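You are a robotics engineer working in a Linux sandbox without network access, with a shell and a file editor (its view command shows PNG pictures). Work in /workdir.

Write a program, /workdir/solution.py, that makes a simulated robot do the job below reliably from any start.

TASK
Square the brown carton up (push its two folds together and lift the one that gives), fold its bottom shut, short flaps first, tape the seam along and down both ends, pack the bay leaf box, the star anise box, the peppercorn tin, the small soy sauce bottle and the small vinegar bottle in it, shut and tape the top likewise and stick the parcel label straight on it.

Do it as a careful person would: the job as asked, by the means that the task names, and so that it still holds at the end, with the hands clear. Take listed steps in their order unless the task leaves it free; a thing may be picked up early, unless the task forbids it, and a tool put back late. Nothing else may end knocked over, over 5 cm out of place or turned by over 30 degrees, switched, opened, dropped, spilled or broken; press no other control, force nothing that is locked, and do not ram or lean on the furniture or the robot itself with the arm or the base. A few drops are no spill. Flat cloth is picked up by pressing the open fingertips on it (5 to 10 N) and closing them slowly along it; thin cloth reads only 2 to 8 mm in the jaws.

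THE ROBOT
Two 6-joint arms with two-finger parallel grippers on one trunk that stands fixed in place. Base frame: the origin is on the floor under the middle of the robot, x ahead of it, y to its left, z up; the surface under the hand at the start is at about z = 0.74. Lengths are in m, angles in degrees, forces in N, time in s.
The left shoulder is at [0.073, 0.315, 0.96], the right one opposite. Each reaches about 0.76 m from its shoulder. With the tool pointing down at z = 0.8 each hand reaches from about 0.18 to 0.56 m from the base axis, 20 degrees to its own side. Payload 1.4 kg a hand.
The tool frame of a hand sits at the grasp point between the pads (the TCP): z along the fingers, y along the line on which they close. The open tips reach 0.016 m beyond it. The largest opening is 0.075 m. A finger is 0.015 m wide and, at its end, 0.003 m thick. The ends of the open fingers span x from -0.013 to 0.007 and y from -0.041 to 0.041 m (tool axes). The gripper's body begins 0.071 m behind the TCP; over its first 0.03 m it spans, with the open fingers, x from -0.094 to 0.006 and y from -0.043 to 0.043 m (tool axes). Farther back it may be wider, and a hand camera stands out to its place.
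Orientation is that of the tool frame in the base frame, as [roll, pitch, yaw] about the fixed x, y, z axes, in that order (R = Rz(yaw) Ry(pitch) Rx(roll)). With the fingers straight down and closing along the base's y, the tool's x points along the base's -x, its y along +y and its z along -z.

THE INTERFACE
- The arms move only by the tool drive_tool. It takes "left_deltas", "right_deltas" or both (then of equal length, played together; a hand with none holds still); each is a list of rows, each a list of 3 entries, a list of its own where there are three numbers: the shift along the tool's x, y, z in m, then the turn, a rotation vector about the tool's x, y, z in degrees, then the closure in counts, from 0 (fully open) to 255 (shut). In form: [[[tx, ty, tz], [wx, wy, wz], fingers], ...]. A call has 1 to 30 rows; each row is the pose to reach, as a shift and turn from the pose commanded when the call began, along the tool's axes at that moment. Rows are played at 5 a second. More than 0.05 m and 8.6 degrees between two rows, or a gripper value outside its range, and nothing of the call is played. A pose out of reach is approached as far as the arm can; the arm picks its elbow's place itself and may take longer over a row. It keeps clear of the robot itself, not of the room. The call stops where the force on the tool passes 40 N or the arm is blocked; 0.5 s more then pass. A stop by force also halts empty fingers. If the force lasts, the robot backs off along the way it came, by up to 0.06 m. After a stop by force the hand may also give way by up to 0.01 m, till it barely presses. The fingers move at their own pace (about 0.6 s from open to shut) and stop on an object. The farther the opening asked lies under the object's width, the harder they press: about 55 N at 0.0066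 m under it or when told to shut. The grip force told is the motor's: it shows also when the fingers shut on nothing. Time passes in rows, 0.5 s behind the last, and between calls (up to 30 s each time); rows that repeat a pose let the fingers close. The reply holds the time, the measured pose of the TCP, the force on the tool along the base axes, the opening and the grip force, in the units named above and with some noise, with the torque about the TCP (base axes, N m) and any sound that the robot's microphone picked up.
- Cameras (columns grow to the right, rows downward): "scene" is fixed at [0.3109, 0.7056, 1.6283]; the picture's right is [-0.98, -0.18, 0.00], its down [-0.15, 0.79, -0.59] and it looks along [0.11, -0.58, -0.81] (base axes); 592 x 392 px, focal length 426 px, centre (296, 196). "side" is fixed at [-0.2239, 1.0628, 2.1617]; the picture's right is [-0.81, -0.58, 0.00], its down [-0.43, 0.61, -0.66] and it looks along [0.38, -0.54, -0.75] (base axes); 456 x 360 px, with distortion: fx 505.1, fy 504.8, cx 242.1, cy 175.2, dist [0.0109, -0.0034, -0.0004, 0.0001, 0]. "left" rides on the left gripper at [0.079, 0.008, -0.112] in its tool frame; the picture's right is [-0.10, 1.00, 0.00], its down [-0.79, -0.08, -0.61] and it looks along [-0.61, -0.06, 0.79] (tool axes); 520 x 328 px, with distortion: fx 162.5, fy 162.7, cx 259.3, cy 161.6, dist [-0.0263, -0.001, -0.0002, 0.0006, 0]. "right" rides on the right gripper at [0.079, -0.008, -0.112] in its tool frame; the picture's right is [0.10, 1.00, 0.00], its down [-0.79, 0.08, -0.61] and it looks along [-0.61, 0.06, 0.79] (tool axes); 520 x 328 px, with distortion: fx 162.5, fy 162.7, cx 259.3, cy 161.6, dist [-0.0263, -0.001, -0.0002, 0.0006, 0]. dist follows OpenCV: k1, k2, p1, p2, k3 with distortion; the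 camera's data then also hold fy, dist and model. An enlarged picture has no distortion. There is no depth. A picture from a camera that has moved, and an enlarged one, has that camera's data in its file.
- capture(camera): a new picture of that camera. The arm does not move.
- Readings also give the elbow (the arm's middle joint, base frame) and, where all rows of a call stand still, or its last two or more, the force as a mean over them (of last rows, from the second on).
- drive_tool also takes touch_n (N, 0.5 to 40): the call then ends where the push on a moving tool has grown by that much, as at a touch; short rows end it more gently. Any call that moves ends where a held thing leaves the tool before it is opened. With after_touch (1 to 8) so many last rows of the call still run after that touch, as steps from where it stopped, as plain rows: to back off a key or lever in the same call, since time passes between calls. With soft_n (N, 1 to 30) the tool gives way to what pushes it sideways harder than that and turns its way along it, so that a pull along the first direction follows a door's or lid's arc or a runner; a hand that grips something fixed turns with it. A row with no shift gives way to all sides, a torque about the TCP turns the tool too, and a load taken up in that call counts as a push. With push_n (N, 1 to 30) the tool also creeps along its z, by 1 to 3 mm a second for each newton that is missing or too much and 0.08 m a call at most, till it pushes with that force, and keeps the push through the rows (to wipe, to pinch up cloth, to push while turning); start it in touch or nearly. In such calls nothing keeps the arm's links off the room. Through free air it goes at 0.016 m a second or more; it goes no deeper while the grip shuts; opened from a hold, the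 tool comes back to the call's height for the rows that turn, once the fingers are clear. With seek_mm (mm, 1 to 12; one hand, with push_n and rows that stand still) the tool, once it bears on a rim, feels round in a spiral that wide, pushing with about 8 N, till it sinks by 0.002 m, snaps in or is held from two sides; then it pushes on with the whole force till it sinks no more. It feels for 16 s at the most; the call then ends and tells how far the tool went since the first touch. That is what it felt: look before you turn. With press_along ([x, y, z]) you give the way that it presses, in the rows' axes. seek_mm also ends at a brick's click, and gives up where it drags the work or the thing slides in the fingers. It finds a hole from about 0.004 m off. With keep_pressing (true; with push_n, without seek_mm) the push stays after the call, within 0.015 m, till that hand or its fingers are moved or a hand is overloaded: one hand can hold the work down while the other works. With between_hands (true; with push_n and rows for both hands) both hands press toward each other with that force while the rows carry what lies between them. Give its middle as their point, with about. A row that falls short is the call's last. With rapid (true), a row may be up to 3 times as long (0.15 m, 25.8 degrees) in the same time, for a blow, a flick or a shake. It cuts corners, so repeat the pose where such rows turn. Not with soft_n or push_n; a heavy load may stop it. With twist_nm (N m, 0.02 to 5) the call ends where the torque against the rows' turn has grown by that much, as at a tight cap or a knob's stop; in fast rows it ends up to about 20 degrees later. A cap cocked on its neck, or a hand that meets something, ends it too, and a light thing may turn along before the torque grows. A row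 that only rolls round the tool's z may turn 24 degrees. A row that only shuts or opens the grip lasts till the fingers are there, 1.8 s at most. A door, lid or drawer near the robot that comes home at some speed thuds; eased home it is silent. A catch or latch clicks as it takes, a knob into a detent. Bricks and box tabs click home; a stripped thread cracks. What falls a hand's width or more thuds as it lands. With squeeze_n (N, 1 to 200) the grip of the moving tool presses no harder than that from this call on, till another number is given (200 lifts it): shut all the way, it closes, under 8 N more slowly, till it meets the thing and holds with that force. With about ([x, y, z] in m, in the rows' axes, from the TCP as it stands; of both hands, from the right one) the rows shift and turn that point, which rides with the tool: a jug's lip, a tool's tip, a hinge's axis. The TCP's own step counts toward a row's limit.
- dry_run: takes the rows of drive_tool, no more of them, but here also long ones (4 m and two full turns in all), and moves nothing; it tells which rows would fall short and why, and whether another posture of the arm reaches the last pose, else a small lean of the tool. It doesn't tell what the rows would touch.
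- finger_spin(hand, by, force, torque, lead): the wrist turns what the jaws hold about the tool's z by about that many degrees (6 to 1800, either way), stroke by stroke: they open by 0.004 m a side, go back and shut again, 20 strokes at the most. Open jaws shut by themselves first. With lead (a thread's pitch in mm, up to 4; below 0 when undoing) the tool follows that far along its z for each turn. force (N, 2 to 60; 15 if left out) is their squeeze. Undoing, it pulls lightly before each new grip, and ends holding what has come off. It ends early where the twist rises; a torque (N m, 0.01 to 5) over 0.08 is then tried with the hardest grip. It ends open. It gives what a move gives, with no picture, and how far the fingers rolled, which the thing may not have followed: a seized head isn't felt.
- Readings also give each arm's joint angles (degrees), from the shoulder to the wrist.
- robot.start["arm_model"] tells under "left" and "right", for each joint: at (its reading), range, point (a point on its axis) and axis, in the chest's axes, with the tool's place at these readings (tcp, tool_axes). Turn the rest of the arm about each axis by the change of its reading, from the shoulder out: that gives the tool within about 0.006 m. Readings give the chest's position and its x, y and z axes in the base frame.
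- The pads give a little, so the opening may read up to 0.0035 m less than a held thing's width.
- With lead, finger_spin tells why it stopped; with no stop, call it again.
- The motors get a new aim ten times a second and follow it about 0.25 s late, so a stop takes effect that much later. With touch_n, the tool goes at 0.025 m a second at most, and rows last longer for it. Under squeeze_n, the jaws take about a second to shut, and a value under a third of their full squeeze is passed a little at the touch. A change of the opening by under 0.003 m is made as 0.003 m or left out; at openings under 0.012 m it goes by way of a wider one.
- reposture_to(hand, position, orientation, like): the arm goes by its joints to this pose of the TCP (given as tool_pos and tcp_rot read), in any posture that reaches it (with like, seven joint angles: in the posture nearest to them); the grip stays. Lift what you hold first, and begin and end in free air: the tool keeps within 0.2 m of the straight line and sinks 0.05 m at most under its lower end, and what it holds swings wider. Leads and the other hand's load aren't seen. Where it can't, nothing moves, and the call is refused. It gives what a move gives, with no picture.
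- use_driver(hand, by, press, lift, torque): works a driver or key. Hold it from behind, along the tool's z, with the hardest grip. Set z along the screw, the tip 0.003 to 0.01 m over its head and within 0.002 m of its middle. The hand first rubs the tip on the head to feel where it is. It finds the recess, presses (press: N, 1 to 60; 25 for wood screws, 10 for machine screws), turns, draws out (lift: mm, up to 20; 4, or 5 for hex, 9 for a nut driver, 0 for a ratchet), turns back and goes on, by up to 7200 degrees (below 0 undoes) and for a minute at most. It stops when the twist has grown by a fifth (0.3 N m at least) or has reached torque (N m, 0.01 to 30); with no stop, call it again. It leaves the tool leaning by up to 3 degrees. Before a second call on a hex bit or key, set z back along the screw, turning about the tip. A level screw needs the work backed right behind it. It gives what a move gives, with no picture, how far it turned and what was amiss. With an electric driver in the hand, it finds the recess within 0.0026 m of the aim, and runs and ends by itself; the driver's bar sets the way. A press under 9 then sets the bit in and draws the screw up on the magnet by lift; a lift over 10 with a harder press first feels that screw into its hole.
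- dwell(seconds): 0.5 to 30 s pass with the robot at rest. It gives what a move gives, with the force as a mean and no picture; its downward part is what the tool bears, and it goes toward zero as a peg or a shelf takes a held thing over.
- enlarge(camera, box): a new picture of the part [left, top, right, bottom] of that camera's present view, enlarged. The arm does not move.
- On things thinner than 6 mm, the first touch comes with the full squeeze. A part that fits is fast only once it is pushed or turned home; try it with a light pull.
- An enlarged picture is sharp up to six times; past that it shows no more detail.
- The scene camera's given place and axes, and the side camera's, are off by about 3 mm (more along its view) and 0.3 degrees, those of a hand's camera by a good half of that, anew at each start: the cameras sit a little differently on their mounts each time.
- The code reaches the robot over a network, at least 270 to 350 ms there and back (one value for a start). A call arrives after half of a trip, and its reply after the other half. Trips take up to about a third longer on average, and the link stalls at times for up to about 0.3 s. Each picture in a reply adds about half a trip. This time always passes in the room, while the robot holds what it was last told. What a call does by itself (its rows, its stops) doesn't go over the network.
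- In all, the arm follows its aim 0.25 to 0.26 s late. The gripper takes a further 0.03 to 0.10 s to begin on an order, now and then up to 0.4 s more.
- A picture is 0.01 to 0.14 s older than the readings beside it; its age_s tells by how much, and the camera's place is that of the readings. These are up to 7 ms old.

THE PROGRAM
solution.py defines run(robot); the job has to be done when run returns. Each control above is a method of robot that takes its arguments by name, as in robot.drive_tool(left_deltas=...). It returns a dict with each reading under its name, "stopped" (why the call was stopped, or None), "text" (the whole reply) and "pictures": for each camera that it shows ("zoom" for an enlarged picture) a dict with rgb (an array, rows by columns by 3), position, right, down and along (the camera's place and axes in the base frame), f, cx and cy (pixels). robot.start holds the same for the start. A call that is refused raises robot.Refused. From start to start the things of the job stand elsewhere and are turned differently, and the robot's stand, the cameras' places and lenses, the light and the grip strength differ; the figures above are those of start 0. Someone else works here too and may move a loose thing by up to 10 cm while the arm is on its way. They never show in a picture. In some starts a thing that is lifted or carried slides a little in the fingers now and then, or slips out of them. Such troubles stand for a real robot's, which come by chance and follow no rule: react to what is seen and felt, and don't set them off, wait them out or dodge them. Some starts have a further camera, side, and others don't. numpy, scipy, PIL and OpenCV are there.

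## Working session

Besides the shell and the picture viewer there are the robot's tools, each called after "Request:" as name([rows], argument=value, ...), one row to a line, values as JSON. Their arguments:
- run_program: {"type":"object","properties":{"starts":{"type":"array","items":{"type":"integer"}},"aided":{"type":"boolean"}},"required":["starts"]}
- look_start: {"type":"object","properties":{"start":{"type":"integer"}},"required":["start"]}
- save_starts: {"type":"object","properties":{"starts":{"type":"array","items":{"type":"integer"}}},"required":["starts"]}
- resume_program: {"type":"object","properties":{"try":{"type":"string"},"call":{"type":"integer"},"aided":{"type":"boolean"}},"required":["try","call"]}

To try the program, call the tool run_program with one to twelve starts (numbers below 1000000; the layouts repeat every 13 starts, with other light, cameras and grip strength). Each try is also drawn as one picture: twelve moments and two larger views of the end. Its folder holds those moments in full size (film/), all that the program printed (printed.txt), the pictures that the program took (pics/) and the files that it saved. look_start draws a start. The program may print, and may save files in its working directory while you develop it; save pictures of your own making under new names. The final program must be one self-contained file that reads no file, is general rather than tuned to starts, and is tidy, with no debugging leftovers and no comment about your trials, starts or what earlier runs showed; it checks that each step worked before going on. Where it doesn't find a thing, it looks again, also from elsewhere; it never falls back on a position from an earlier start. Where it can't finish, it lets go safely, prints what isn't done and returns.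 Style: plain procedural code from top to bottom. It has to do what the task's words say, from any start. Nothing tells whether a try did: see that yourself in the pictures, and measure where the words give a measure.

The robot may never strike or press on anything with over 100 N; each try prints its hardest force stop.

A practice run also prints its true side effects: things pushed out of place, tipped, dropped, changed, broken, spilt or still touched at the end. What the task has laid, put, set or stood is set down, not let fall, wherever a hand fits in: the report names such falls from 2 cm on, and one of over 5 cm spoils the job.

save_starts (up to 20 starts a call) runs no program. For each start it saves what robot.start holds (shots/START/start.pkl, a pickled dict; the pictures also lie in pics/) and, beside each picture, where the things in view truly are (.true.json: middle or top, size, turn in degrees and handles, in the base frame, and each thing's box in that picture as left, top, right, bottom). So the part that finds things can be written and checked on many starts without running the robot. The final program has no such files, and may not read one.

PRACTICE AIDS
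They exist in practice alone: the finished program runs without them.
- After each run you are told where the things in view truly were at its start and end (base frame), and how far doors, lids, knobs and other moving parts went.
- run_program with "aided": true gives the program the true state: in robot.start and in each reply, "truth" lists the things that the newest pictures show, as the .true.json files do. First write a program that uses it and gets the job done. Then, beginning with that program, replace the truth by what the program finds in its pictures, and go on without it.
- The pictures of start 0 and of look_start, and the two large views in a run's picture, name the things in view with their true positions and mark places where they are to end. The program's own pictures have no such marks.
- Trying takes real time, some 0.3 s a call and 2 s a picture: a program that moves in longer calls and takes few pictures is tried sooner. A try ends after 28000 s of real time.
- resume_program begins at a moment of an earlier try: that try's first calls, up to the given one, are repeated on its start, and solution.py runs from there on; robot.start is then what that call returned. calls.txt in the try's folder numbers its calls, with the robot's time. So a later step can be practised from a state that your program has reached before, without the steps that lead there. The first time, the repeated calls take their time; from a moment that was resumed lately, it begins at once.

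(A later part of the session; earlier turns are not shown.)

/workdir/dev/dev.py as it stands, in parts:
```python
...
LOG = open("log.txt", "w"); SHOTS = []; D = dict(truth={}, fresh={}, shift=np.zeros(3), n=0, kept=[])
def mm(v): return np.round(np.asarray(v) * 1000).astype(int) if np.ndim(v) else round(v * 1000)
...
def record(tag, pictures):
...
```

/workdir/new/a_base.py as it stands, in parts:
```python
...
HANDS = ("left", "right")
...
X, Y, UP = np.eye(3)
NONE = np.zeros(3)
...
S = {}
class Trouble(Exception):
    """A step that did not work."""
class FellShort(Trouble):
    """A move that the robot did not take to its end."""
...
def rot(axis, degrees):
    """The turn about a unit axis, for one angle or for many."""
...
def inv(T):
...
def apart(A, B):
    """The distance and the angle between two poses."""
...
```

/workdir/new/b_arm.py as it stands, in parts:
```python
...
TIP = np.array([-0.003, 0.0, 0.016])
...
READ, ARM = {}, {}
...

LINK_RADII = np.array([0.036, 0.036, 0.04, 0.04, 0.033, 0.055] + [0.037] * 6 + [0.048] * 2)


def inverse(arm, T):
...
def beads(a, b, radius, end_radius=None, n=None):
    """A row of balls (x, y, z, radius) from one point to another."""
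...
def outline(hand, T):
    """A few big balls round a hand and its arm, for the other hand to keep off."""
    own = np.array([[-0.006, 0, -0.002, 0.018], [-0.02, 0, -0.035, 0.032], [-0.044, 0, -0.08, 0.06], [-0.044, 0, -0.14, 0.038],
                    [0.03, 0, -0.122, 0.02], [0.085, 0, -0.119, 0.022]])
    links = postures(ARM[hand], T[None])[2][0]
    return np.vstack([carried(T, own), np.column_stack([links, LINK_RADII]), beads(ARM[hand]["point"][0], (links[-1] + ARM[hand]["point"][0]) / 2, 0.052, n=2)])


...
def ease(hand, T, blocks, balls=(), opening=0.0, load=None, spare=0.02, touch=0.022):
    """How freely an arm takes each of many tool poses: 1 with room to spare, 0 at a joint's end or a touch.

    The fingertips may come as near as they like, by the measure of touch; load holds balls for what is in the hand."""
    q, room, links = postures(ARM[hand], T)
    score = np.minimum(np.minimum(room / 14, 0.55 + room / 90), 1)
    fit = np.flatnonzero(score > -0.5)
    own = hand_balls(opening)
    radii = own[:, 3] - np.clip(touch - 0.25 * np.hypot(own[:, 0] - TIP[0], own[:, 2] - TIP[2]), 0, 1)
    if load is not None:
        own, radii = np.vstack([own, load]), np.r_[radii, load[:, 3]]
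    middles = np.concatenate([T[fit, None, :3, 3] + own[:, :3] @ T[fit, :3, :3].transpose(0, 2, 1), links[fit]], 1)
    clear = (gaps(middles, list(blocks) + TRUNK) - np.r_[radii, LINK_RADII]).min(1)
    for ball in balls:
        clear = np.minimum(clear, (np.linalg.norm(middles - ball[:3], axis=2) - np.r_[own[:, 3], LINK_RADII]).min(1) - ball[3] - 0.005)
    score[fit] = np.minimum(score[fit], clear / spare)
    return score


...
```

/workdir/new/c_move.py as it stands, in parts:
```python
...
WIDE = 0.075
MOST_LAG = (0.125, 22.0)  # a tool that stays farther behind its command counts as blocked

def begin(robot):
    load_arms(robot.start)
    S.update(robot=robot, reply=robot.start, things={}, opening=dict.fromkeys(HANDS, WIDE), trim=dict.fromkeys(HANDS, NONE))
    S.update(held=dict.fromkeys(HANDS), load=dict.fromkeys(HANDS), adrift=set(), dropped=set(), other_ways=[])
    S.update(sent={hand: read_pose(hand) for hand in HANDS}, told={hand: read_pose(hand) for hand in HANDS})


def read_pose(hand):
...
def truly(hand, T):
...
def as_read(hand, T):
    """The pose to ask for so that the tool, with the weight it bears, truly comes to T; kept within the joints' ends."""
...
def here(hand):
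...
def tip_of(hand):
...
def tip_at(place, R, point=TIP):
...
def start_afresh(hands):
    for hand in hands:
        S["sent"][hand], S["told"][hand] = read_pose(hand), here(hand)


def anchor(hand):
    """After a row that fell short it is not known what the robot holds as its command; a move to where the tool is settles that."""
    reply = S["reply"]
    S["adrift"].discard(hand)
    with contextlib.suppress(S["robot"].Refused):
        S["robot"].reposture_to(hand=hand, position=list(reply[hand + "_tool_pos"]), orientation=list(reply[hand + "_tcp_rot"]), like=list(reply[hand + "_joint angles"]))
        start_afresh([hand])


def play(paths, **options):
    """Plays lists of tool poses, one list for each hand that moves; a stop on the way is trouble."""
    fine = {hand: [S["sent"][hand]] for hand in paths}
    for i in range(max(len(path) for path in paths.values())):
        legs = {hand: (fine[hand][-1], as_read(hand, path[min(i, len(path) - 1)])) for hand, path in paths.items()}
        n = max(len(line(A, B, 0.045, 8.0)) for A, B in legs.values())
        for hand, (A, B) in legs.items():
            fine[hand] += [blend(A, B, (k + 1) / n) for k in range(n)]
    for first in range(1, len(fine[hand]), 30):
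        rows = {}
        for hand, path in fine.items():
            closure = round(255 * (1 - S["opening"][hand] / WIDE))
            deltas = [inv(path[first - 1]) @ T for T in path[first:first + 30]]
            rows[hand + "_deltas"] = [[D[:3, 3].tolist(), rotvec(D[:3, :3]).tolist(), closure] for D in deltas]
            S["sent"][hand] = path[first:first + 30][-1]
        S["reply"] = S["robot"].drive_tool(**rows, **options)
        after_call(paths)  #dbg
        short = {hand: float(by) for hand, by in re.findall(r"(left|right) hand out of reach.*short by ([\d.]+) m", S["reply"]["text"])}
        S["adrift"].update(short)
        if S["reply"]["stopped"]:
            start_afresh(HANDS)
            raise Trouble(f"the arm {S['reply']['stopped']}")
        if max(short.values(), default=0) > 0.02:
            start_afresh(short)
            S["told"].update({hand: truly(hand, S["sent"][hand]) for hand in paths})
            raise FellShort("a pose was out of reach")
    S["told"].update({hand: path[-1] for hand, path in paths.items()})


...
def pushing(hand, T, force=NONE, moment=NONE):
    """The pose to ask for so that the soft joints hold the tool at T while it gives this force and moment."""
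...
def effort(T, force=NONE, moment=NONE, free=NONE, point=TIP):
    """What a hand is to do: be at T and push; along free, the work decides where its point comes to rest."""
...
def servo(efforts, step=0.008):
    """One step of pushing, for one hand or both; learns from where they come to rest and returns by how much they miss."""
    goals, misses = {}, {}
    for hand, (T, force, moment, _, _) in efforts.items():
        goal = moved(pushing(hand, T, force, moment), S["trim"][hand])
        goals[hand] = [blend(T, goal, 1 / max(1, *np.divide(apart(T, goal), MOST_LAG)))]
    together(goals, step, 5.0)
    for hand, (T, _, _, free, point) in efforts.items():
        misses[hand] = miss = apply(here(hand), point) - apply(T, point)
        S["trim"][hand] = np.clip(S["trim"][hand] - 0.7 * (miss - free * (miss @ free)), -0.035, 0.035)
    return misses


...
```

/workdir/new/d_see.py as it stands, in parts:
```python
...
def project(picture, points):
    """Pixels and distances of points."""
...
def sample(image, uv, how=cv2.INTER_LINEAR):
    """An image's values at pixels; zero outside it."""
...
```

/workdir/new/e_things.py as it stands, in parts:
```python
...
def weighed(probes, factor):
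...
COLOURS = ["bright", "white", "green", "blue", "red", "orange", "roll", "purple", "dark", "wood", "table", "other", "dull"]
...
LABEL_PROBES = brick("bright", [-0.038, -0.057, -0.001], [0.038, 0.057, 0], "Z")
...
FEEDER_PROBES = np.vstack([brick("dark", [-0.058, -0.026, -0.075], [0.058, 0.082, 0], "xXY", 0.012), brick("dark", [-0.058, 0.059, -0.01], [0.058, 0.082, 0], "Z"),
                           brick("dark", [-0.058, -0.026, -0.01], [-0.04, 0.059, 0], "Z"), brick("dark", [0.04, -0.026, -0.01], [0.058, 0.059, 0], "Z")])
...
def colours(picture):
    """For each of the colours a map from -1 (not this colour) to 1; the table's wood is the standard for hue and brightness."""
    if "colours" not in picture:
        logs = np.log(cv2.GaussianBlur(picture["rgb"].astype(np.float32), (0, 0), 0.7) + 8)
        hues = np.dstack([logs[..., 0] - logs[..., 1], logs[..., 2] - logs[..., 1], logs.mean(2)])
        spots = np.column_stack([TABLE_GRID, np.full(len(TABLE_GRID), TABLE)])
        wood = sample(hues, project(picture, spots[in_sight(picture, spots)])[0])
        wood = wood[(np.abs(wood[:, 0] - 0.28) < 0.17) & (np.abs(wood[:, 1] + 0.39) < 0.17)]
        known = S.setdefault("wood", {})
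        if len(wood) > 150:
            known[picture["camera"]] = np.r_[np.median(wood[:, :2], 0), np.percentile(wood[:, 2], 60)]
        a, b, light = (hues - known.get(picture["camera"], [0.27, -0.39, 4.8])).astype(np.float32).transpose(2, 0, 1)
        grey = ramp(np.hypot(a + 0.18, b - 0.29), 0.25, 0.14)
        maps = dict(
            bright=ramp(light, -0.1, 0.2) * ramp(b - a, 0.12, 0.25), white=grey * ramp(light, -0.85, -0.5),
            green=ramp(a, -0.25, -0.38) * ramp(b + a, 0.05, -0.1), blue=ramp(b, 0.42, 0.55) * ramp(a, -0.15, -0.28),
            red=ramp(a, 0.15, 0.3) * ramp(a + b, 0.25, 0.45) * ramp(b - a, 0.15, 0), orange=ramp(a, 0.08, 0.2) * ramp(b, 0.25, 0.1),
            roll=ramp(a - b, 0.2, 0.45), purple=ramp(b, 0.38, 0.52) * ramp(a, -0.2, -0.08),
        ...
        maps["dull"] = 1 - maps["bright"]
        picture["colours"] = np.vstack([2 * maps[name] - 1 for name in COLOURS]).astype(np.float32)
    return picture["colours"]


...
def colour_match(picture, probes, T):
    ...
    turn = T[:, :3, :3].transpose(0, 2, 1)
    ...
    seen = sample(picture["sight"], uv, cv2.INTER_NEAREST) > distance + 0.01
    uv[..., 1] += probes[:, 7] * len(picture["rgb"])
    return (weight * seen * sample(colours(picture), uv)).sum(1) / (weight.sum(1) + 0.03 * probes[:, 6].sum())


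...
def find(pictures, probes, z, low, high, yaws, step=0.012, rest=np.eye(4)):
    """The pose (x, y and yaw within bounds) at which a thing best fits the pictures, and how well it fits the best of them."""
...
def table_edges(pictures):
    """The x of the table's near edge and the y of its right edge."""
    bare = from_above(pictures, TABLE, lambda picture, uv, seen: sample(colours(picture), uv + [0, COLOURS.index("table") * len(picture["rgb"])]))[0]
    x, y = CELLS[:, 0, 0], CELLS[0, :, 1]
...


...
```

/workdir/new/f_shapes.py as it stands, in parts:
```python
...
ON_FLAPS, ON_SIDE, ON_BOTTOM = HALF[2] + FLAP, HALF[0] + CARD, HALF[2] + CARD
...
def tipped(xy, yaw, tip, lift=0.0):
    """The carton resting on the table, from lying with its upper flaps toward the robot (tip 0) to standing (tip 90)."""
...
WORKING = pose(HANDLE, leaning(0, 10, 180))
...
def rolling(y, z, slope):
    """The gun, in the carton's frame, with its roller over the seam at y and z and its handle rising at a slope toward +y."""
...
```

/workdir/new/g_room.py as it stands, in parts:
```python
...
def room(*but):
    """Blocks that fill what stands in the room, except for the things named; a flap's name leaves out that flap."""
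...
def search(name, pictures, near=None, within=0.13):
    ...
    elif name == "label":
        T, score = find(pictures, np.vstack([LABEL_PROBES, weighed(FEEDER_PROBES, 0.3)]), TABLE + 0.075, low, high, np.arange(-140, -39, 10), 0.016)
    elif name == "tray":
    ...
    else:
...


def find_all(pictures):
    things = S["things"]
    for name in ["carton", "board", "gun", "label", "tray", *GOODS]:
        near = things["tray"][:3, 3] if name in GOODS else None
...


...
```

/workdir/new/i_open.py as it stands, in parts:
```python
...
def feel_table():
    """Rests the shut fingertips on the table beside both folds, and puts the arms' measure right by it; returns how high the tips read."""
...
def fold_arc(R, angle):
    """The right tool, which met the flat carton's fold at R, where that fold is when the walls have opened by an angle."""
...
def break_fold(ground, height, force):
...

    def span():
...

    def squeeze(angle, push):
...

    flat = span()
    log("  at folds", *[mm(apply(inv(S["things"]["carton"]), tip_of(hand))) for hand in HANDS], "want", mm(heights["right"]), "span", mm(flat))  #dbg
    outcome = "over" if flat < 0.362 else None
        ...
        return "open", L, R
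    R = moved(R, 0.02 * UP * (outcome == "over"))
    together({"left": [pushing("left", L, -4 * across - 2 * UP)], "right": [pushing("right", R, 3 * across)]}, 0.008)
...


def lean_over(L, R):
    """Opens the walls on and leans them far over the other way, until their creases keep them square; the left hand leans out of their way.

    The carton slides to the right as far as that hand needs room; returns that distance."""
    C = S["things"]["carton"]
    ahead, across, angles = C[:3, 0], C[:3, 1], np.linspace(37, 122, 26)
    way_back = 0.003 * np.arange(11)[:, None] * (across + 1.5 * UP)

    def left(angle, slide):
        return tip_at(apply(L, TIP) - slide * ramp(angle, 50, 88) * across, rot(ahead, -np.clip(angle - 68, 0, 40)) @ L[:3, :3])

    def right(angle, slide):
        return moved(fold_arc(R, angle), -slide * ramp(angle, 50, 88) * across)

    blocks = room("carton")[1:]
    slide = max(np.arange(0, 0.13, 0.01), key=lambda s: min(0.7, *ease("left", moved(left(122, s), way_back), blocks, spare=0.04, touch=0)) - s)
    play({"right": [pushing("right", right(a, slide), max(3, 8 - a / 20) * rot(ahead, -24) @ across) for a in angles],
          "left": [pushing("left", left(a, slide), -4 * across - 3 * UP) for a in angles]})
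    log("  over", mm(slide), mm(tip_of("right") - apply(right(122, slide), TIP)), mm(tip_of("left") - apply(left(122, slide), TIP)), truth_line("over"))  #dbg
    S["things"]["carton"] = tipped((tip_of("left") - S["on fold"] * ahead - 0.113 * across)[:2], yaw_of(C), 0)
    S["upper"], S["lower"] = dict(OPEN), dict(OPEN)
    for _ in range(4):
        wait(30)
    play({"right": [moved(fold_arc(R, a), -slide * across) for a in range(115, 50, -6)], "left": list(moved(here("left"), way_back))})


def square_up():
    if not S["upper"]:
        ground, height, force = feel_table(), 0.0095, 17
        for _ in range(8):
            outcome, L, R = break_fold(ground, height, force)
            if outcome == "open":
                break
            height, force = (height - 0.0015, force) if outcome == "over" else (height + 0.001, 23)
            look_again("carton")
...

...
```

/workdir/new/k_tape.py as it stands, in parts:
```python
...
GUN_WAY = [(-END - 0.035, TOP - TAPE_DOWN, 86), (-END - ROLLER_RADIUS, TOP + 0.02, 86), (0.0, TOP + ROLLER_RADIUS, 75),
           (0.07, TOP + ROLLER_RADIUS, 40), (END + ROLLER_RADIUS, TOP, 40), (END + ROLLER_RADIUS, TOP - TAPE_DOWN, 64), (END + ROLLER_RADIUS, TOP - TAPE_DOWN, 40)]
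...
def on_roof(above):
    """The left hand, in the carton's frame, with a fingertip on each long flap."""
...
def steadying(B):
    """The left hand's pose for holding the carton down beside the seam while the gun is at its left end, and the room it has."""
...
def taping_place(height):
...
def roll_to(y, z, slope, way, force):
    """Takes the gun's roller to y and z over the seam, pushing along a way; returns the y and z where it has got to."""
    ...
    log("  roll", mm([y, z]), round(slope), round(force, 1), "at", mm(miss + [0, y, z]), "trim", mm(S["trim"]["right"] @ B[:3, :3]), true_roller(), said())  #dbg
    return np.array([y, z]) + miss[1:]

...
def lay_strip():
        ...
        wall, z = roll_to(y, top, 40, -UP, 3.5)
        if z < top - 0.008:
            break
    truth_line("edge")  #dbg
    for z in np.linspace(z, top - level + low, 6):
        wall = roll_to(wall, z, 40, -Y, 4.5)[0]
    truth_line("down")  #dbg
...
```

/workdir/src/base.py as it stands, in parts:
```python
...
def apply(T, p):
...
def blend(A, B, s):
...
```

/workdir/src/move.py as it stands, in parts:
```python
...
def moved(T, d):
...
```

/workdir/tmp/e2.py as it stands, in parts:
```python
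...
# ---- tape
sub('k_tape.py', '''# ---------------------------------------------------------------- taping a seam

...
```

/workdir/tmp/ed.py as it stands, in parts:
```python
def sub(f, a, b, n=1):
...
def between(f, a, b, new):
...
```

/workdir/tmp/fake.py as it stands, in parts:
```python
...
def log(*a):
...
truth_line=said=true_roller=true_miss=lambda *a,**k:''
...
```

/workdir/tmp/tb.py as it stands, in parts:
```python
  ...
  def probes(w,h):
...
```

```bash
cd /workdir; cat tmp/fake.py; cat tmp/ed.py
```

```text
"""Kinematic run of the whole program: fake.py [-v] layouts..."""
import sys,traceback
exec(open('/workdir/tmp/nl.py').read())
exec(open('/workdir/new/z_run.py').read())
EDGES=pickle.load(open('/workdir/tmp/edges.pkl','rb'))
FROM,UPTO=next((map(int,a.split(':')) for a in sys.argv if ':' in a),(0,99)); os.makedirs('/workdir/tmp/fk',exist_ok=True); sys.stdout.reconfigure(line_buffering=True)
V='-v' in sys.argv; LOG=[]; D={'recent':{}}
def failed(*a): return True
def log(*a):
    s=" ".join(" ".join(str(x) for x in a).split()).replace("[ ","[")
    if V or s.startswith(('place','parking','stand-up','nip room','end grip','take','staging','label grip','dab','travel','carry','over','end place')): LOG.append(s)
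truth_line=said=true_roller=true_miss=lambda *a,**k:''
shot=keep=after_call=carton_seen=after_look=lambda *a,**k:None
pushing=lambda hand,T,*a:T
glance=lambda *a,**k:[]
bare_spots=lambda *a:0
solve_flaws=lambda *a:1
def fit_carton(p,before,u,l): return before,0.0,0.3
def search(name,*a,**k): return S['things'][name],True
def label_on(T,least=0.25): return None if least>0.4 else T
def goods_inside(*a): return True
def break_fold(ground,height,force):
    together({"left":[beside_fold("left",0.116,0.002)],"right":[beside_fold("right",-0.255,0.011)]},0.008); return "open",here('left'),here('right')
_roll=roll_to
def roll_to(y,z,slope,way,force):
    rim=END+ROLLER_RADIUS
    if way[2]<0 and y>rim: y,z=rim,z-0.01
    if way[1]>0 and z>TOP+0.012: y+=0.015
    return _roll(y,z,slope,way,force)
class Fake:
    Refused=KeyError
    def __init__(s,n):
        s.start=dict(pickle.load(open(f'/workdir/shots/{n}/start.pkl','rb')),pictures=0); s.r=dict(s.start,stopped=None,text='',time_s=0); s.calls=0; s.worst={}
        s.T={h:pose(s.r[h+'_tool_pos'],Rot.from_euler('xyz',s.r[h+'_tcp_rot'],degrees=True).as_matrix()) for h in HANDS}
    def dwell(s,seconds): s.r['time_s']+=seconds+0.35; s.calls+=1; return dict(s.r)
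    def drive_tool(s,**k):
        st=[f.name for f in traceback.extract_stack()]; who=[x for x in st if x not in ('drive_tool','play','go','together','servo','settle','jaws','<lambda>','keep_heights','nip')]; who='/'.join(who[-2:] if who[-1] in('travel','pinch','let_flaps_go') else who[-1:])
        P={}
        for h in HANDS:
            rows=k.get(h+'_deltas')
            if not rows: continue
            P[h]=np.array([s.T[h]@pose(r[0],Rot.from_rotvec(r[1],degrees=True).as_matrix()) for r in rows]); s.T[h]=P[h][-1]; n=len(rows)
            s.r[h+'_tool_pos']=s.T[h][:3,3]; s.r[h+'_tcp_rot']=Rot.from_matrix(s.T[h][:3,:3]).as_euler('xyz',degrees=True)
            w=WIDE*(1-rows[-1][2]/255)
            if 'squeeze_n' in k and w==0:
                f=sys._getframe()
                while f.f_code.co_name not in('take_gun','take_good','pinch','stand_up','take_label'): f=f.f_back
                w={'take_gun':0.0217,'take_label':0}.get(f.f_code.co_name,0.0028) if f.f_code.co_name!='take_good' else HOLDS[f.f_locals['name']][1]
            elif w==0 and 'travel' not in st[-3:] or w==0 and S['load'][h] is not None: w=s.r[h+'_grip_width']
            s.r[h+'_grip_width']=w
        if 'edges' in S:
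            but=['carton']*('travel' not in st)+['gun']*('take_gun' in st or 'lay_gun' in st)+['label']*('take_label' in st)
            f=sys._getframe()
            while f:
                if f.f_code.co_name in('take_good','put_good'): but.append(f.f_locals['name'])
                f=f.f_back
            if 'put_good' in st and 'entry' not in st: but+=list(GOODS) if S['upper'] and np.linalg.norm(s.T['left'][:2,3]-S['things']['carton'][:2,3])<0.12 else []
            bl=room(*but)[1:]
            for h,T in P.items():
                w=s.r[h+'_grip_width']; o=OTHER[h]
                for i in range(0,len(T),2) if o in P else [None]:
                    TT=T if i is None else T[i:i+1]; balls=outline(o,s.T[o] if i is None else P[o][i])
                    e=ease(h,TT,bl,balls,w,None,0.02,0.0); j=e.argmin()
                    if e[j]<s.worst.get(who,(0.3,))[0]: s.worst[who]=(round(float(e[j]),2),h,f'{j if i is None else i}/{len(T)}',why(h,TT[j],bl,balls,w).replace('  ',' '))
        s.r['time_s']+=0.2*n+0.85; s.calls+=1; return dict(s.r)
def fake_survey(n):
    TH=lay_things(n); TH['feeder']=TH['label']; S['things'].update(TH); S.update(edges=EDGES[n],upper=None,lower=None,survey=(0,0),whole={})
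    t=LAY[n].get('goods tray'); g=[TH[k] for k in GOODS if k in TH]
    S['things']['tray']=placed(*t['centre'][:2],0.752,t['yaw']) if t else placed(*np.mean([x[:2,3] for x in g],0),0.752,yaw_of(g[0]))
    for h in HANDS: travel(h,rest_pose(h),[block(pose(),[0.2,-1,0.6],[1.2,1,0.85])])
if __name__=='__main__':
  for n in [int(a) for a in sys.argv[1:] if a.isdigit()]:
    S.clear(); R=Fake(n); begin(R); print('== layout',n,[k for k in GOODS if k not in LAY[n]] or '')
    for i,(what,step) in enumerate(STEPS):
        if i<FROM: continue
        if i==FROM>0: st,R=pickle.load(open(f'/workdir/tmp/fk/{n}_{i}.pkl','rb')); S.update(st,robot=R)
        if i>UPTO: break
        pickle.dump(({k:v for k,v in S.items() if k!='robot'},R),open(f'/workdir/tmp/fk/{n}_{i}.pkl','wb'))
        LOG.clear(); R.worst={}; t0,c0,p0=R.r['time_s'],R.calls,time.process_time()
        try: fake_survey(n) if i==0 else step()
        except Exception as e: print('  CRASH',i,repr(e),traceback.format_exc().split('\n')[-8:-2]); break
        finally:
            import re
            low=[l for l in LOG if V or l.startswith(('staging','travel')) or any(float(x)<0.45 for x in re.findall(r'(?:score |end place |room \[(?:np.float\d+\()?|\), np.float\d+\(|grip \w+ |stand-up.* |dab \w+ \d+ |label grip .*\] )(-?\d\.\d+)',l))]
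            if low or R.worst or V: print(f' {i} t={R.r["time_s"]-t0:.0f} n={R.calls-c0} cpu={time.process_time()-p0:.0f}',' | '.join(low))
            for k,v in R.worst.items(): print('     !',k,*v)
def sub(f, a, b, n=1):
    f = '/workdir/' + (f if '/' in f else 'new/' + f); s = open(f).read()
    assert s.count(a) >= 1 and (n == 0 or s.count(a) == n), (f, s.count(a), a[:70])
    open(f, 'w').write(s.replace(a, b))
def between(f, a, b, new):
    f = '/workdir/' + (f if '/' in f else 'new/' + f); s = open(f).read()
    i = s.index(a); j = len(s) if b is None else s.index(b, i + 1)
    open(f, 'w').write(s[:i] + new + s[j:])
```

```bash
cd /workdir; cat new/g_sight.py; sed -n 135,215p new/i_open.py
```

```text
# ---------------------------------------------------------------- finding the squared carton by its edges

def edge_maps(picture):
    """For a fine and a coarse search, and eight directions each: how much more of an edge there is at a pixel than round about."""
    if "edges" not in picture:
        logs = np.log(cv2.GaussianBlur(picture["rgb"].astype(np.float32), (0, 0), 0.9) + 10)
        shades = np.dstack([logs.mean(2), 1.5 * (logs[..., 0] - logs[..., 2])])
        gx, gy = (cv2.Sobel(shades, cv2.CV_32F, *order) / 8 for order in ((1, 0), (0, 1)))
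        fine, coarse = [], []
        for angle in np.arange(8) * 22.5:
            over, along = (np.linalg.norm(float(cos(a)) * gx + float(sin(a)) * gy, axis=2) for a in (angle, angle + 90))
            edge = np.maximum(over - 1.5 * along, 0)
            edge /= edge + 0.025
            wide = cv2.dilate(cv2.GaussianBlur(edge, (0, 0), 1), np.ones((7, 7), np.uint8))
            fine.append(cv2.GaussianBlur(edge, (0, 0), 1.3) - cv2.blur(edge, (31, 31)))
            coarse.append(cv2.GaussianBlur(wide, (0, 0), 1.5) - cv2.blur(wide, (41, 41)))
        picture["edges"] = np.vstack(fine), np.vstack(coarse)
    return picture["edges"]


def carton_edges(upper, lower):
    """Points on the carton's edges and the edges' directions there, in its own frame."""
    lines = [([a * ON_SIDE, b * END, -HALF[2]], [a * ON_SIDE, b * END, HALF[2]]) for a in (-1, 1) for b in (-1, 1)]
    if upper == SHUT:
        lines += [([x, -END, TOP], [x, END, TOP]) for x in (-TAPE / 2, TAPE / 2)]
    for name, (F, low, high) in panels(upper, lower).items():
        if "wall" not in name:
            angle = (lower if "below" in name else upper)[name.split()[0]]
            rim = apply(F, [[x, CARD / 2 if angle < 70 else CARD, z] for x, z in ((low[0], 0), (low[0], high[2]), (high[0], high[2]), (high[0], 0))])
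            lines += (list(zip(rim, rim[1:])) if angle < 70 else []) + ([(rim[0], rim[3])] if angle > 30 else [])
    rows = [np.r_[p, unit(np.subtract(b, a))] for a, b in lines for p in np.linspace(a, b, 2 * round(np.linalg.norm(np.subtract(b, a)) / 0.01) + 1)[1::2]]
    return np.array(rows)


def unhidden(points, eye, upper, lower):
    """Which points, in the carton's frame, none of its panels hides from an eye."""
    free, starts = np.ones(len(points), bool), points + 0.008 * unit(eye - points)
    for F, low, high in panels(upper, lower).values():
        a, b = apply(inv(F), starts) - CARD / 2 * Y, apply(inv(F), eye) - CARD / 2 * Y
        share = a[:, 1] / (a[:, 1] - b[1] + 1e-9)
        hit = (a + share[:, None] * (b - a))[:, ::2]
        free &= ~((share > 0) & (share < 1) & (hit > np.array(low)[::2] - 0.003).all(1) & (hit < np.array(high)[::2] + 0.003).all(1))
    return free


def edge_match(picture, edges, B, level):
    """For each of many poses of the carton, the sum of the edge map over its edges' points, and how many of them are in sight."""
    places = B[:, None, :3, 3] + edges[:, :3] @ B[:, :3, :3].transpose(0, 2, 1)
    uv, distance = project(picture, places)
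    way = project(picture, places + 0.004 * edges[:, 3:] @ B[:, :3, :3].transpose(0, 2, 1))[0] - uv
    weight = (sample(picture["sight"], uv, cv2.INTER_NEAREST) > distance + 0.01) * np.minimum(np.linalg.norm(way, axis=-1) / 3, 1)
    uv[..., 1] += np.round(np.arctan2(-way[..., 0], way[..., 1]) * 8 / math.pi) % 8 * len(picture["rgb"])
    return (weight * sample(edge_maps(picture)[level], uv)).sum(1), weight.sum(1)


def fit_carton(pictures, before, upper, lower):
    """The carton, shifted and turned on the table from where it was before, as it best fits the pictures; its walls' shear; and how clearly it shows."""
    edges, loose = carton_edges(upper, lower), upper == lower == OPEN

    def poses(numbers, sheared=True):
        shear = np.eye(3) + sheared * loose * (rot(UP, numbers[:, 3]) - np.eye(3)) * X
        return pose(before[:3, 3] + numbers[:, :3] * (X + Y), rot(UP, numbers[:, 2]) @ before[:3, :3] @ shear)

    def judge(near, level, every=1):
        back = inv(poses(near[None], False)[0])
        shown = [edges[unhidden(edges[:, :3], apply(back, picture["T"][:3, 3]), upper, lower)][::every] for picture in pictures]
        return lambda numbers: np.sum([edge_match(picture, own, poses(numbers), level) for picture, own in zip(pictures, shown) if len(own)], 0)

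    tries = np.pad(lattice((-0.126, -0.126), (0.13, 0.13), 0.007, np.arange(-32, 33, 4)), ((0, 0), (0, 1)))
    rough, results = judge(np.zeros(4), 1, 3), []
    for start in [np.zeros(4)] + peaks(tries, np.concatenate([rough(part)[0] for part in np.array_split(tries, 12)]), 4, 0.02):
        for level, spread in [(1, [0.005, 0.005, 3, 6])] * (1 + loose) + [(0, [0.003, 0.003, 1.5, 2.5])]:
            fine = judge(start, level)
            start = best_of(lambda numbers: fine(numbers)[0], start, spread, 4, 80)[0]
        results.append((*fine(start[None])[:, 0], start))
    total, count, best = max(results, key=lambda result: result[0])
    rival = max([other for other, _, numbers in results if np.linalg.norm((numbers - best)[:3] * [1, 1, 0.002]) > 0.02] + [0])
    D.setdefault("fits", []).append("%.2f/%.2f/%d" % (total / (count + 40), 1 - rival / max(total, 1e-6), count))  #dbg
    return poses(best[None], False)[0], loose * best[3], total / (count + 40) * (1 if rival < 0.87 * total else 0.5)


def expect(B, upper, lower):
    """Notes how the carton is about to lie, and that it may instead be found as it was."""
    S["other_ways"] = [(S["things"]["carton"], S["upper"], S["lower"])]
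    S["things"]["carton"], S["upper"], S["lower"] = B, dict(upper), dict(lower)


def find_carton(free=HANDS):
    """Finds the squared carton anew, at need with the free hands looking from elsewhere; tells whether it and the hands have stayed where they were."""
    before, pictures = S["things"]["carton"], []
    ways = [(before, S["upper"], S["lower"])] + S["other_ways"]
    for k, radius in enumerate((0.22, 0.32, 0.32)):
        for hand in free if k == 2 else ():
            travel(hand, lookout(hand, before[:3, 3]), room())
        pictures += glance(before[:3, 3], radius)
        fits = [(*fit_carton(pictures, *way), *way[1:]) for way in ways]
        B, shear, score, upper, lower = max(fits, key=lambda fit: fit[2] * (1.2 if fit is fits[0] else 1))
        carton_seen(pictures, B, fits)  #dbg
        if score > 0.13:
            S["things"]["carton"] = B
            S.update(shear=shear, upper=upper, lower=lower, other_ways=[])
            distance, angle = apart(before, B)
            return k < 2 and distance < 0.02 and angle < 10
    raise Trouble("the carton is not to be seen as it should stand")


def stands():
    return S["things"]["carton"][2, 2] > 0.9


def bare_spots(pictures):
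    """How many spots along the shut carton's seam and down its ends show no tape; it is warmer in colour than the card beside it."""
    B = S["things"]["carton"]
    spots = np.array([[0, y, TOP, *UP] for y in np.linspace(-0.1, 0.1, 11)] + [[0, s * END, TOP - z, *(s * Y)] for s in (-1, 1) for z in (0.012, 0.022, 0.032, 0.042)])
    places, best = np.stack([apply(B, spots[:, :3] + x * X) for x in (0, -0.045, 0.045)]), np.full(len(spots), -9.0)
    for picture in pictures:
        logs = np.log(cv2.GaussianBlur(picture["rgb"].astype(np.float32), (0, 0), 1.2) + 5)
        warmth = sample(logs[..., 0] - logs[..., 2], project(picture, places)[0])
        seen = in_sight(picture, places).all(0) & ((unit(picture["T"][:3, 3] - places[0]) * (spots[:, 3:] @ B[:3, :3].T)).sum(1) > 0.25)
        best[seen] = np.maximum(best, warmth[0] - warmth[1:].mean(0))[seen]
    log("  tape", (best * 10).round().astype(int))  #dbg
    return ((best > -9) & (best < 0.1)).sum()



def room_for(B, grips, blocks):
    """The room that each hand has for each of some grips on the carton at B."""
    return np.array([np.minimum(*[ease(hand, T, blocks, (), 0.045) for T in (B @ grips, backed(B @ grips, 0.06))]) for hand in HANDS])


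def landings(height, grips):
    """Places from which the standing carton can be slid on, and the room that the hands have there for some grips."""
    W, score, _ = good_places(SLIDING_NEEDS, height, np.arange(-15, 46, 15), 0.04)
    score = np.minimum(score, [between_arms(T) for T in W])
    W = W[score > min(0.7, score.max() - 0.1)]
    return W, np.array([room_for(T, grips, room("carton")) for T in W])


def best_tipping(B, first, W, there, flaws, way_of):
    """The room, the hand, the grip's number and the landing for tipping the carton up from B; way_of gives the tool's poses for a landing and a grip."""
    score, blocks, choices = np.minimum(there, first), room("carton"), []
    flaws = flaws + 0.4 * np.linalg.norm(W[:, :2, 3] - B[:2, 3], axis=1)[:, None, None]
    for w, h, k in zip(*np.unravel_index(np.argsort(flaws - np.minimum(score, 0.8), None)[:60:3], score.shape)):
        least = min(score[w, h, k], ease(HANDS[h], way_of(W[w], k), blocks).min())
        choices.append((min(least, 0.8) - flaws[w, 0, k], least, HANDS[h], k, W[w]))
    return max(choices, key=lambda choice: choice[0])[1:]


def hooking(B, W, option, tilt, tips):
    """Poses of a tool that comes at the lying carton's highest flap with a tilt, lifts it until the two are in line, and tips the carton up to W."""
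    yaw, path = math.degrees(math.atan2(-B[1, 2], -B[0, 2])), []
    for tip in tips:
        pivot, share = B[:2, 3] - B[:2, 2] * (ON_FLAPS * (1 - cos(tip)) + ON_SIDE * sin(tip)), ramp(tip, tilt, 90)
        share = share * share * (3 - 2 * share)
        carton = tipped(pivot + share * (W[:2, 3] - pivot), yaw + share * (yaw_of(W) - yaw), tip, 0.012 * min(1, 5 * share))
        path.append(carton @ flap_grip(*option, max(tilt - tip, 0)))


def stand_up():
    """Hooks the lying carton's highest flap and stands the carton on the flaps of its other end."""
    options = [(option, tilt) for option in long_flap_grips(["far"], range(-60, 61, 15), 0.014) for tilt in (20, 30, 40)]
    flaws = np.array([tilt / 150 + 2 * abs(option[2]) + abs(option[3]) / 400 for option, tilt in options])
    W, there = landings(ON_FLAPS, np.array([flap_grip(*option) for option, _ in options]))
    for _ in range(5):
        B = S["things"]["carton"]
        first = room_for(B, np.array([flap_grip(*option, tilt) for option, tilt in options]), room("far"))
        score, hand, k, landing = best_tipping(B, first, W, there, flaws, lambda T, k: hooking(B, T, *options[k], (30, 45, 60, 75, 90)))
        option, tilt = options[k]
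        log("  stand-up", hand, np.round(option[2:], 2), tilt, mm(landing[:2, 3]), round(yaw_of(landing)), round(score, 2))  #dbg
        rest(OTHER[hand])
        travel(hand, backed(B @ flap_grip(*option, tilt), 0.06), room(), 0.05)
        if find_carton():
            break
    B = S["things"]["carton"]
    settle(hand, backed(B @ flap_grip(*option, tilt), 0.06))
    go(hand, told(hand) @ pose([0, 0, 0.06]), step=0.012)
    log("  at flap", mm(tip_of(hand) - apply(B @ flap_grip(*option, tilt), TIP)), truth_line("at flap"))  #dbg
    for tip in range(10, tilt + 1, 10):
        S["opening"][hand] = 0.012 + 0.04 * sin(tilt - tip) / cos(tilt - tip)
        go(hand, *hooking(B, landing, option, tilt, (tip - 5, tip)), step=0.012)
    jaws(hand, 0.0, squeeze_n=20)
    log("  hooked", width(hand), truth_line("hooked"))  #dbg
    if not 0.0015 < width(hand) < 0.006:
        raise Trouble("the carton's flap was missed")
    expect(landing, OPEN, OPEN)
    play({hand: list(hooking(B, landing, option, tilt, np.linspace(tilt, 90, 22)[1:]))})
    go(hand, moved(told(hand), -0.014 * UP), step=0.004)
    let_flaps_go([hand], 0.03)
    log("  stood", truth_line("stood"))  #dbg


def stand_on_flaps():
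    if not stands():
        stand_up()
        find_carton()
    if not stands():
        raise Trouble("the carton has fallen back")
```

```bash
cd /workdir; grep -h -o "hand out of reach[^)]*)" runs/09*/log.txt runs/0[5-8]*/log.txt runs/0[5-8]*/printed.txt 2>/dev/null | grep "row [0-9]*, " | sort -u | head -4 | cut -c1-230; cd tmp; cat > e1.py <<'E'
from ed import *
# --- commands after stops and shortfalls
sub('c_move.py','MOST_LAG = (0.125, 22.0)','MOST_LAG = (0.1, 18.0)')
sub('c_move.py','adrift=set()','adrift={}')
between('c_move.py','def anchor(hand):','def play(','''def anchor(hand):
    """After a stop or a row that fell short the robot's command is not quite the one noted here; a move by the joints makes them one."""
    T = S["sent"][hand]
    del S["adrift"][hand]
    with contextlib.suppress(S["robot"].Refused):
        S["reply"] = S["robot"].reposture_to(hand=hand, position=T[:3, 3].tolist(), orientation=Rot.from_matrix(T[:3, :3]).as_euler("xyz", degrees=True).tolist(),
                                             like=list(S["reply"][hand + "_joint angles"]))


def note_shortfalls(paths):
    """Adds up by how much the hands' commands have stayed behind the ends of these paths; returns the hands for which that is too much."""
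    for hand, rows, by in re.findall(r"(left|right) hand out of reach.*?: row ([\\d, ]+).*short by ([\\d.]+) m", S["reply"]["text"]):
        rows = [int(row) for row in re.findall(r"\\d+", rows)]
        if hand in paths and rows[-1] >= len(paths[hand]):
            S["adrift"][hand] = S["adrift"].get(hand, 0) + float(by) + apart(paths[hand][min(rows[0], len(paths[hand])) - 1], paths[hand][-1])[0]
    return [hand for hand in paths if S["adrift"].get(hand, 0) > 0.02]


''')
between('c_move.py','        short = {hand: float(by)','    S["told"].update({hand: path[-1]','''        if S["reply"]["stopped"]:
            start_afresh(HANDS)
            raise Trouble(f"the arm {S['reply']['stopped']}")
        short = note_shortfalls({hand: path[first:first + 30] for hand, path in fine.items()})
        if short:
            S["told"].update({hand: truly(hand, S["sent"][hand]) for hand in paths})
            start_afresh(short)
            raise FellShort("a pose was out of reach")
''')
sub('c_move.py','''        S["sent"][hand], S["told"][hand] = read_pose(hand), here(hand)
''','''        S["sent"][hand], S["told"][hand], S["adrift"][hand] = read_pose(hand), here(hand), 0
''')
sub('c_move.py','''        goals[hand] = [blend(T, goal, 1 / max(1, *np.divide(apart(T, goal), MOST_LAG)))]''','''        near = blend(T, here(hand), min(1, 0.015 / (apart(T, here(hand))[0] + 1e-6)))
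        goals[hand] = [blend(near, goal, 1 / max(1, *np.divide(apart(near, goal), MOST_LAG)))]''')
# --- the arms' bulk as the robot reckons it
sub('b_arm.py','''+ [0.037] * 6 + [0.048] * 2)
''','''+ [0.037] * 6 + [0.048] * 2)
LINK_BERTHS = LINK_RADII + np.array([0.005] * 5 + [0.03] + [0.005] * 4 + [0.01, 0.025, 0.015, 0.005])  # what the robot keeps between its arms
''')
sub('b_arm.py','np.column_stack([links, LINK_RADII]), beads(ARM','np.column_stack([links, LINK_BERTHS]), beads(ARM')
sub('b_arm.py','np.r_[own[:, 3], LINK_RADII]).min(1) - ball[3] - 0.005)','np.r_[own[:, 3] + 0.005, LINK_BERTHS]).min(1) - ball[3])')
# --- taping
sub('k_tape.py','''    return np.array([y, z]) + miss[1:]''','''    if np.linalg.norm(miss) > 0.075:
        raise Trouble("the tape gun has lost the carton")
    return np.array([y, z]) + miss[1:]''')
sub('k_tape.py','''        if z < top - 0.008:
            break
''','''        if z < top - 0.008:
            break
    else:
        raise Trouble("the tape gun does not get over the carton's edge")
''')
sub('k_tape.py','wall = roll_to(wall, z, 40, -Y, 4.5)[0]','wall = max(roll_to(wall, z, 40, -Y, 4.5)[0], rim - 0.025)')
# --- squaring
between('i_open.py','    flat = span()\n','    R = moved(R, 0.02 * UP','''    log("  at folds", *[mm(apply(inv(S["things"]["carton"]), tip_of(hand))) for hand in HANDS], "want", mm(heights["right"]), "span", mm(span()))  #dbg
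    squeeze(0, 7)
    flat = span()
    outcome = "over" if flat < 0.354 else None
    for angle, push in ((7, 12), (10, force), (22, 0.8 * force), (34, 8)):
        if outcome is None:
            squeeze(angle, push)
            outcome = "over" if flat - span() > 0.01 + angle / 2000 else None
    if outcome is None and flat - span() > 0.0065:
        return "open", L, R
''')
between('i_open.py','def lean_over(L, R):','    S["things"]["carton"] = tipped((tip_of','''def lean_over(L, R):
    """Opens the walls on and leans them far over the other way, until their creases keep them square.

    The left hand leans out of their way, off the table, where it would stick; the carton slides to the right as far as that hand needs room."""
    C = S["things"]["carton"]
    ahead, across = C[:3, 0], C[:3, 1]
    way_back = 0.003 * np.arange(11)[:, None] * (across + 1.5 * UP)

    def left(slide, lean, up=0.008):
        return tip_at(apply(L, TIP) - slide * across + up * UP, rot(ahead, -lean) @ L[:3, :3])

    def right(slide, angle):
        return moved(fold_arc(R, angle), -slide * across), max(3, 8 - angle / 20) * rot(ahead, -24) @ across

    blocks = room("carton")[1:]
    slide = max(np.arange(0, 0.13, 0.01), key=lambda s: min(0.7, *ease("left", moved(left(s, 40, 0), way_back), blocks, spare=0.04, touch=0)) - s)
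    play({"right": [pushing("right", *right(0, angle)) for angle in np.linspace(37, 56, 7)]})
    steps = [(s, 0) for s in np.linspace(0, slide, math.ceil(slide / 0.025) + 1)] + [(slide, lean) for lean in (13, 27, 40)]
    for s, lean in steps:
        S["trim"]["right"] = NONE
        miss = servo({"left": effort(left(s, lean), -4 * across), "right": effort(*right(s, 56))})
        log("  slide", mm(s), lean, mm(miss["left"]), mm(miss["right"]), truth_line())  #dbg
    servo({"left": effort(left(slide, 40, 0), -4 * across - 3 * UP)})
    play({"right": [pushing("right", *right(slide, angle)) for angle in np.linspace(59, 122, 20)]})
    log("  over", mm(slide), mm(tip_of("right") - apply(right(slide, 122)[0], TIP)), mm(tip_of("left") - apply(left(slide, 40, 0), TIP)), truth_line("over"))  #dbg
''')
sub('i_open.py','feel_table(), 0.0095, 17','feel_table(), 0.0085, 18')
sub('i_open.py','(height - 0.0015, force) if outcome == "over" else (height + 0.001, 23)','(height - 0.0014, force) if outcome == "over" else (height + 0.0009, 21)')
sub('i_open.py','for _ in range(8):\n            outcome','for _ in range(12):\n            outcome')
# --- seeing
sub('e_things.py','''np.vstack([2 * maps[name] - 1 for name in COLOURS]).astype(np.float32)
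    return picture["colours"]
''','''np.vstack([(255 * maps[name]).astype(np.uint8) for name in COLOURS])
    return picture["colours"]


def hue_at(picture, uv, colour):
    """From -1 (not this colour) to 1, at some pixels."""
    return sample(colours(picture), uv + np.multiply.outer(colour, [0, len(picture["rgb"])])) / np.float32(127.5) - 1
''')
sub('e_things.py','For each of the colours a map from -1 (not this colour) to 1; the','For each of the colours a map of how much of it there is; the')
sub('e_things.py','''    uv[..., 1] += probes[:, 7] * len(picture["rgb"])
    return (weight * seen * sample(colours(picture), uv))''','''    return (weight * seen * hue_at(picture, uv, probes[:, 7]))''')
sub('e_things.py','sample(colours(picture), uv + [0, COLOURS.index("table") * len(picture["rgb"])]))[0]','hue_at(picture, uv, COLOURS.index("table")))[0]')
sub('g_room.py','''def search(name''','''def without_board(picture):
    """A picture in which the white board counts as hidden."""
    x, y = np.meshgrid(np.linspace(-0.22, 0.22, 9), np.linspace(-0.008, 0.315, 7))
    places = apply(S["things"]["board"], np.column_stack([x.ravel(), y.ravel(), 0 * x.ravel()]))
    places = places[(places - picture["T"][:3, 3]) @ picture["T"][:3, 2] > 0.02]
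    sight = picture["sight"].copy()
    if len(places):
        cv2.fillConvexPoly(sight, cv2.convexHull(project(picture, places)[0].astype(np.int32)), 0)
    return dict(picture, sight=sight, colours=colours(picture))


def search(name''')
sub('g_room.py','find(pictures, np.vstack([LABEL_PROBES, weighed(FEEDER_PROBES, 0.3)])','find([without_board(picture) for picture in pictures], np.vstack([LABEL_PROBES, weighed(FEEDER_PROBES, 0.5)])')
sub('g_room.py','''    find_all(pictures)
''','''    find_all(pictures)
    record("survey", pictures)  #dbg
''')
sub('tmp/fake.py','shot=keep=','record=shot=keep=')
sub('tmp/fake.py',"S.update(st,robot=R)","S.update(st,robot=R,adrift={})")
E
python3 e1.py; cat > t8.py <<'E'
exec(open('fake.py').read().replace("__main__","no").replace("pushing=lambda hand,T,*a:T",""))
def gap(a,b):
    A,B=outline('right',a),outline('left',b); return int(mm((np.linalg.norm(A[:,None,:3]-B[None,:,:3],axis=2)-A[:,3:]-B[:,3]).min()))
for n in [int(a) for a in sys.argv[1:]]:
  for i,h in ((4,ON_FLAPS),(8,ON_BOTTOM)):
    st,R=pickle.load(open(f'/workdir/tmp/fk/{n}_{i+1}.pkl','rb')); S.update(st,robot=R); LOG.clear(); B=taping_place(h); T,sc=steadying(B); S["held"]={"right":dict(name="gun",grip=WORKING),"left":None}
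    g=lambda stops,L:[gap(truly("right",as_read("right",pushing("right",B@rolling(*s)@WORKING,-4*UP))),pushing("left",L,-13*UP)) for s in stops]
    print(n,LOG[0],round(sc,2),g(GUN_WAY[1:3],B@on_roof(0)),g(GUN_WAY[3:],B@T))
E
python3 t8.py 0 2 4 6 8 10 12 > o1 & python3 t8.py 1 3 5 7 9 11 > o2; wait; cat o1 o2
```

```text
0 place [0.49 -0.072] 50 score 0.83 0.83 [228, 89] [54, 24, 51, 53]
0 place [0.49 -0.16] 40 score 0.72 0.81 [238, 100] [47, 14, 47, 44]
2 place [0.49 -0.072] 50 score 0.83 0.83 [228, 89] [54, 24, 51, 53]
2 place [0.54 -0.16] 50 score 0.77 0.82 [239, 103] [57, 50, 50, 71]
4 place [0.428 -0.147] 40 score 0.83 0.83 [228, 90] [54, 23, 51, 50]
4 place [0.44 -0.16] 35 score 0.67 0.83 [236, 96] [41, 13, 47, 51]
6 place [0.44 -0.122] 45 score 0.83 0.83 [227, 88] [56, 37, 52, 66]
6 place [0.428 -0.16 ] 35 score 0.66 0.83 [235, 94] [46, 20, 47, 60]
8 place [0.478 -0.135] 45 score 0.44 0.83 [229, 93] [54, 26, 51, 48]
8 place [0.453 -0.097] 40 score 0.38 0.83 [233, 91] [43, 22, 47, 65]
10 place [0.44 -0.122] 45 score 0.83 0.83 [227, 88] [56, 37, 52, 66]
10 place [0.478 -0.16 ] 40 score 0.71 0.83 [237, 98] [50, 20, 47, 53]
12 place [0.465 -0.11 ] 45 score 0.83 0.83 [228, 90] [53, 21, 51, 49]
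12 place [0.465 -0.16 ] 40 score 0.69 0.83 [236, 97] [52, 27, 47, 62]
1 place [0.453 -0.122] 45 score 0.83 0.83 [228, 90] [56, 32, 51, 59]
1 place [0.49 -0.16] 40 score 0.72 0.81 [238, 100] [47, 14, 47, 44]
3 place [0.44 -0.072] 45 score 0.76 0.83 [226, 86] [47, 17, 51, 53]
3 place [0.465 -0.097] 40 score 0.32 0.83 [234, 92] [38, 15, 47, 58]
5 place [0.44 -0.122] 45 score 0.83 0.83 [227, 88] [56, 37, 52, 66]
5 place [0.453 -0.16 ] 40 score 0.68 0.83 [235, 95] [52, 34, 48, 70]
7 place [0.428 -0.147] 40 score 0.72 0.83 [228, 90] [54, 23, 51, 50]
7 place [0.428 -0.16 ] 35 score 0.66 0.83 [235, 94] [46, 20, 47, 60]
9 place [0.503 -0.072] 50 score 0.83 0.83 [228, 91] [52, 20, 51, 47]
9 place [0.515 -0.16 ] 45 score 0.75 0.83 [238, 101] [54, 31, 48, 57]
11 place [0.44 -0.11] 45 score 0.82 0.83 [227, 88] [55, 32, 51, 63]
11 place [0.453 -0.135] 45 score 0.57 0.7 [233, 92] [57, 42, 68, 58]
```

```bash
cd /workdir; (timeout 570 python3 tmp/fake.py 3 8 6 0 > tmp/o1 2>&1 &  timeout 570 python3 tmp/fake.py 2 4 5 9 > tmp/o2 2>&1; wait); cut -c1-230 tmp/o1 tmp/o2
```

```text
== layout 3 
 7 t=252 n=138 cpu=10 staging [288 450] | staging [313 400]
 8 t=162 n=73 cpu=8 place [0.503 -0.097] 10 score 0.4 | place [0.465 -0.097] 40 score 0.32
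 11 t=32 n=15 cpu=1 
     ! lay_label 0.11 right 13/14 q=[ 69. 65. 45. 87. 153. 20.] room=1 block7:35@[ 85  0 -119] ball2:65@link2 ball0:73@link1
 12 t=81 n=46 cpu=7 travel right room 0.14 4
     ! rest/travel 0.26 right 0/26 q=[ 68. 63. 48. 84. 150. 20.] room=4 block19:36@[ 85  0 -119] block17:37@[ 3 8 14] block14:37@[ 3 8 14]
== layout 8 
 4 t=163 n=71 cpu=9 place [0.478 -0.135] 45 score 0.44
 6 t=118 n=64 cpu=9 end place 0.41
 7 t=254 n=140 cpu=8 staging [301 400] | staging [301 400]
 8 t=165 n=74 cpu=10 place [0.49 -0.11] 10 score 0.33 | place [0.453 -0.097] 40 score 0.39
 11 t=29 n=15 cpu=1 
     ! lay_label -0.02 right 13/14 q=[ 70. 72. 30. 86. 153. 12.] room=-0 block7:41@[ 85  0 -119] ball0:44@link1 ball1:50@link1
 12 t=78 n=46 cpu=6 travel right room 0.12 4
== layout 6 
 7 t=250 n=138 cpu=7 staging [357 450] | staging [282 425]
== layout 0 
 7 t=282 n=154 cpu=11 staging [332 400] | staging [332 400] | staging [357 -100]
 11 t=33 n=15 cpu=1 
     ! lay_label 0.1 right 13/14 q=[ 54. 66. 42. 87. 153. 20.] room=1 block7:57@link13 ball2:125@link2 ball1:151@link2
 12 t=73 n=45 cpu=3 travel right room 0.01 4
     ! press_label/travel 0.18 right 0/14 q=[ 53. 63. 46. 86. 149. 16.] room=2 block14:46@[-9 2 14] block17:46@[ 3 2 14] block8:49@[-9 2 14]
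== layout 2 
 7 t=251 n=137 cpu=10 staging [378 450] | staging [378 425]
== layout 4 
 7 t=236 n=136 cpu=7 staging [282 425] | staging [307 375]
== layout 5 
== layout 9 
 7 t=244 n=136 cpu=9 staging [378 425] | staging [378 400]
     ! take_good/travel 0.21 left 15/16 q=[ 1. 18. 119.  6. 75. -19.] room=56 block15:4@[ -5 -50 -62] block9:11@[ -5 -50 -62] block14:39@[ 0 -43 -11]
```

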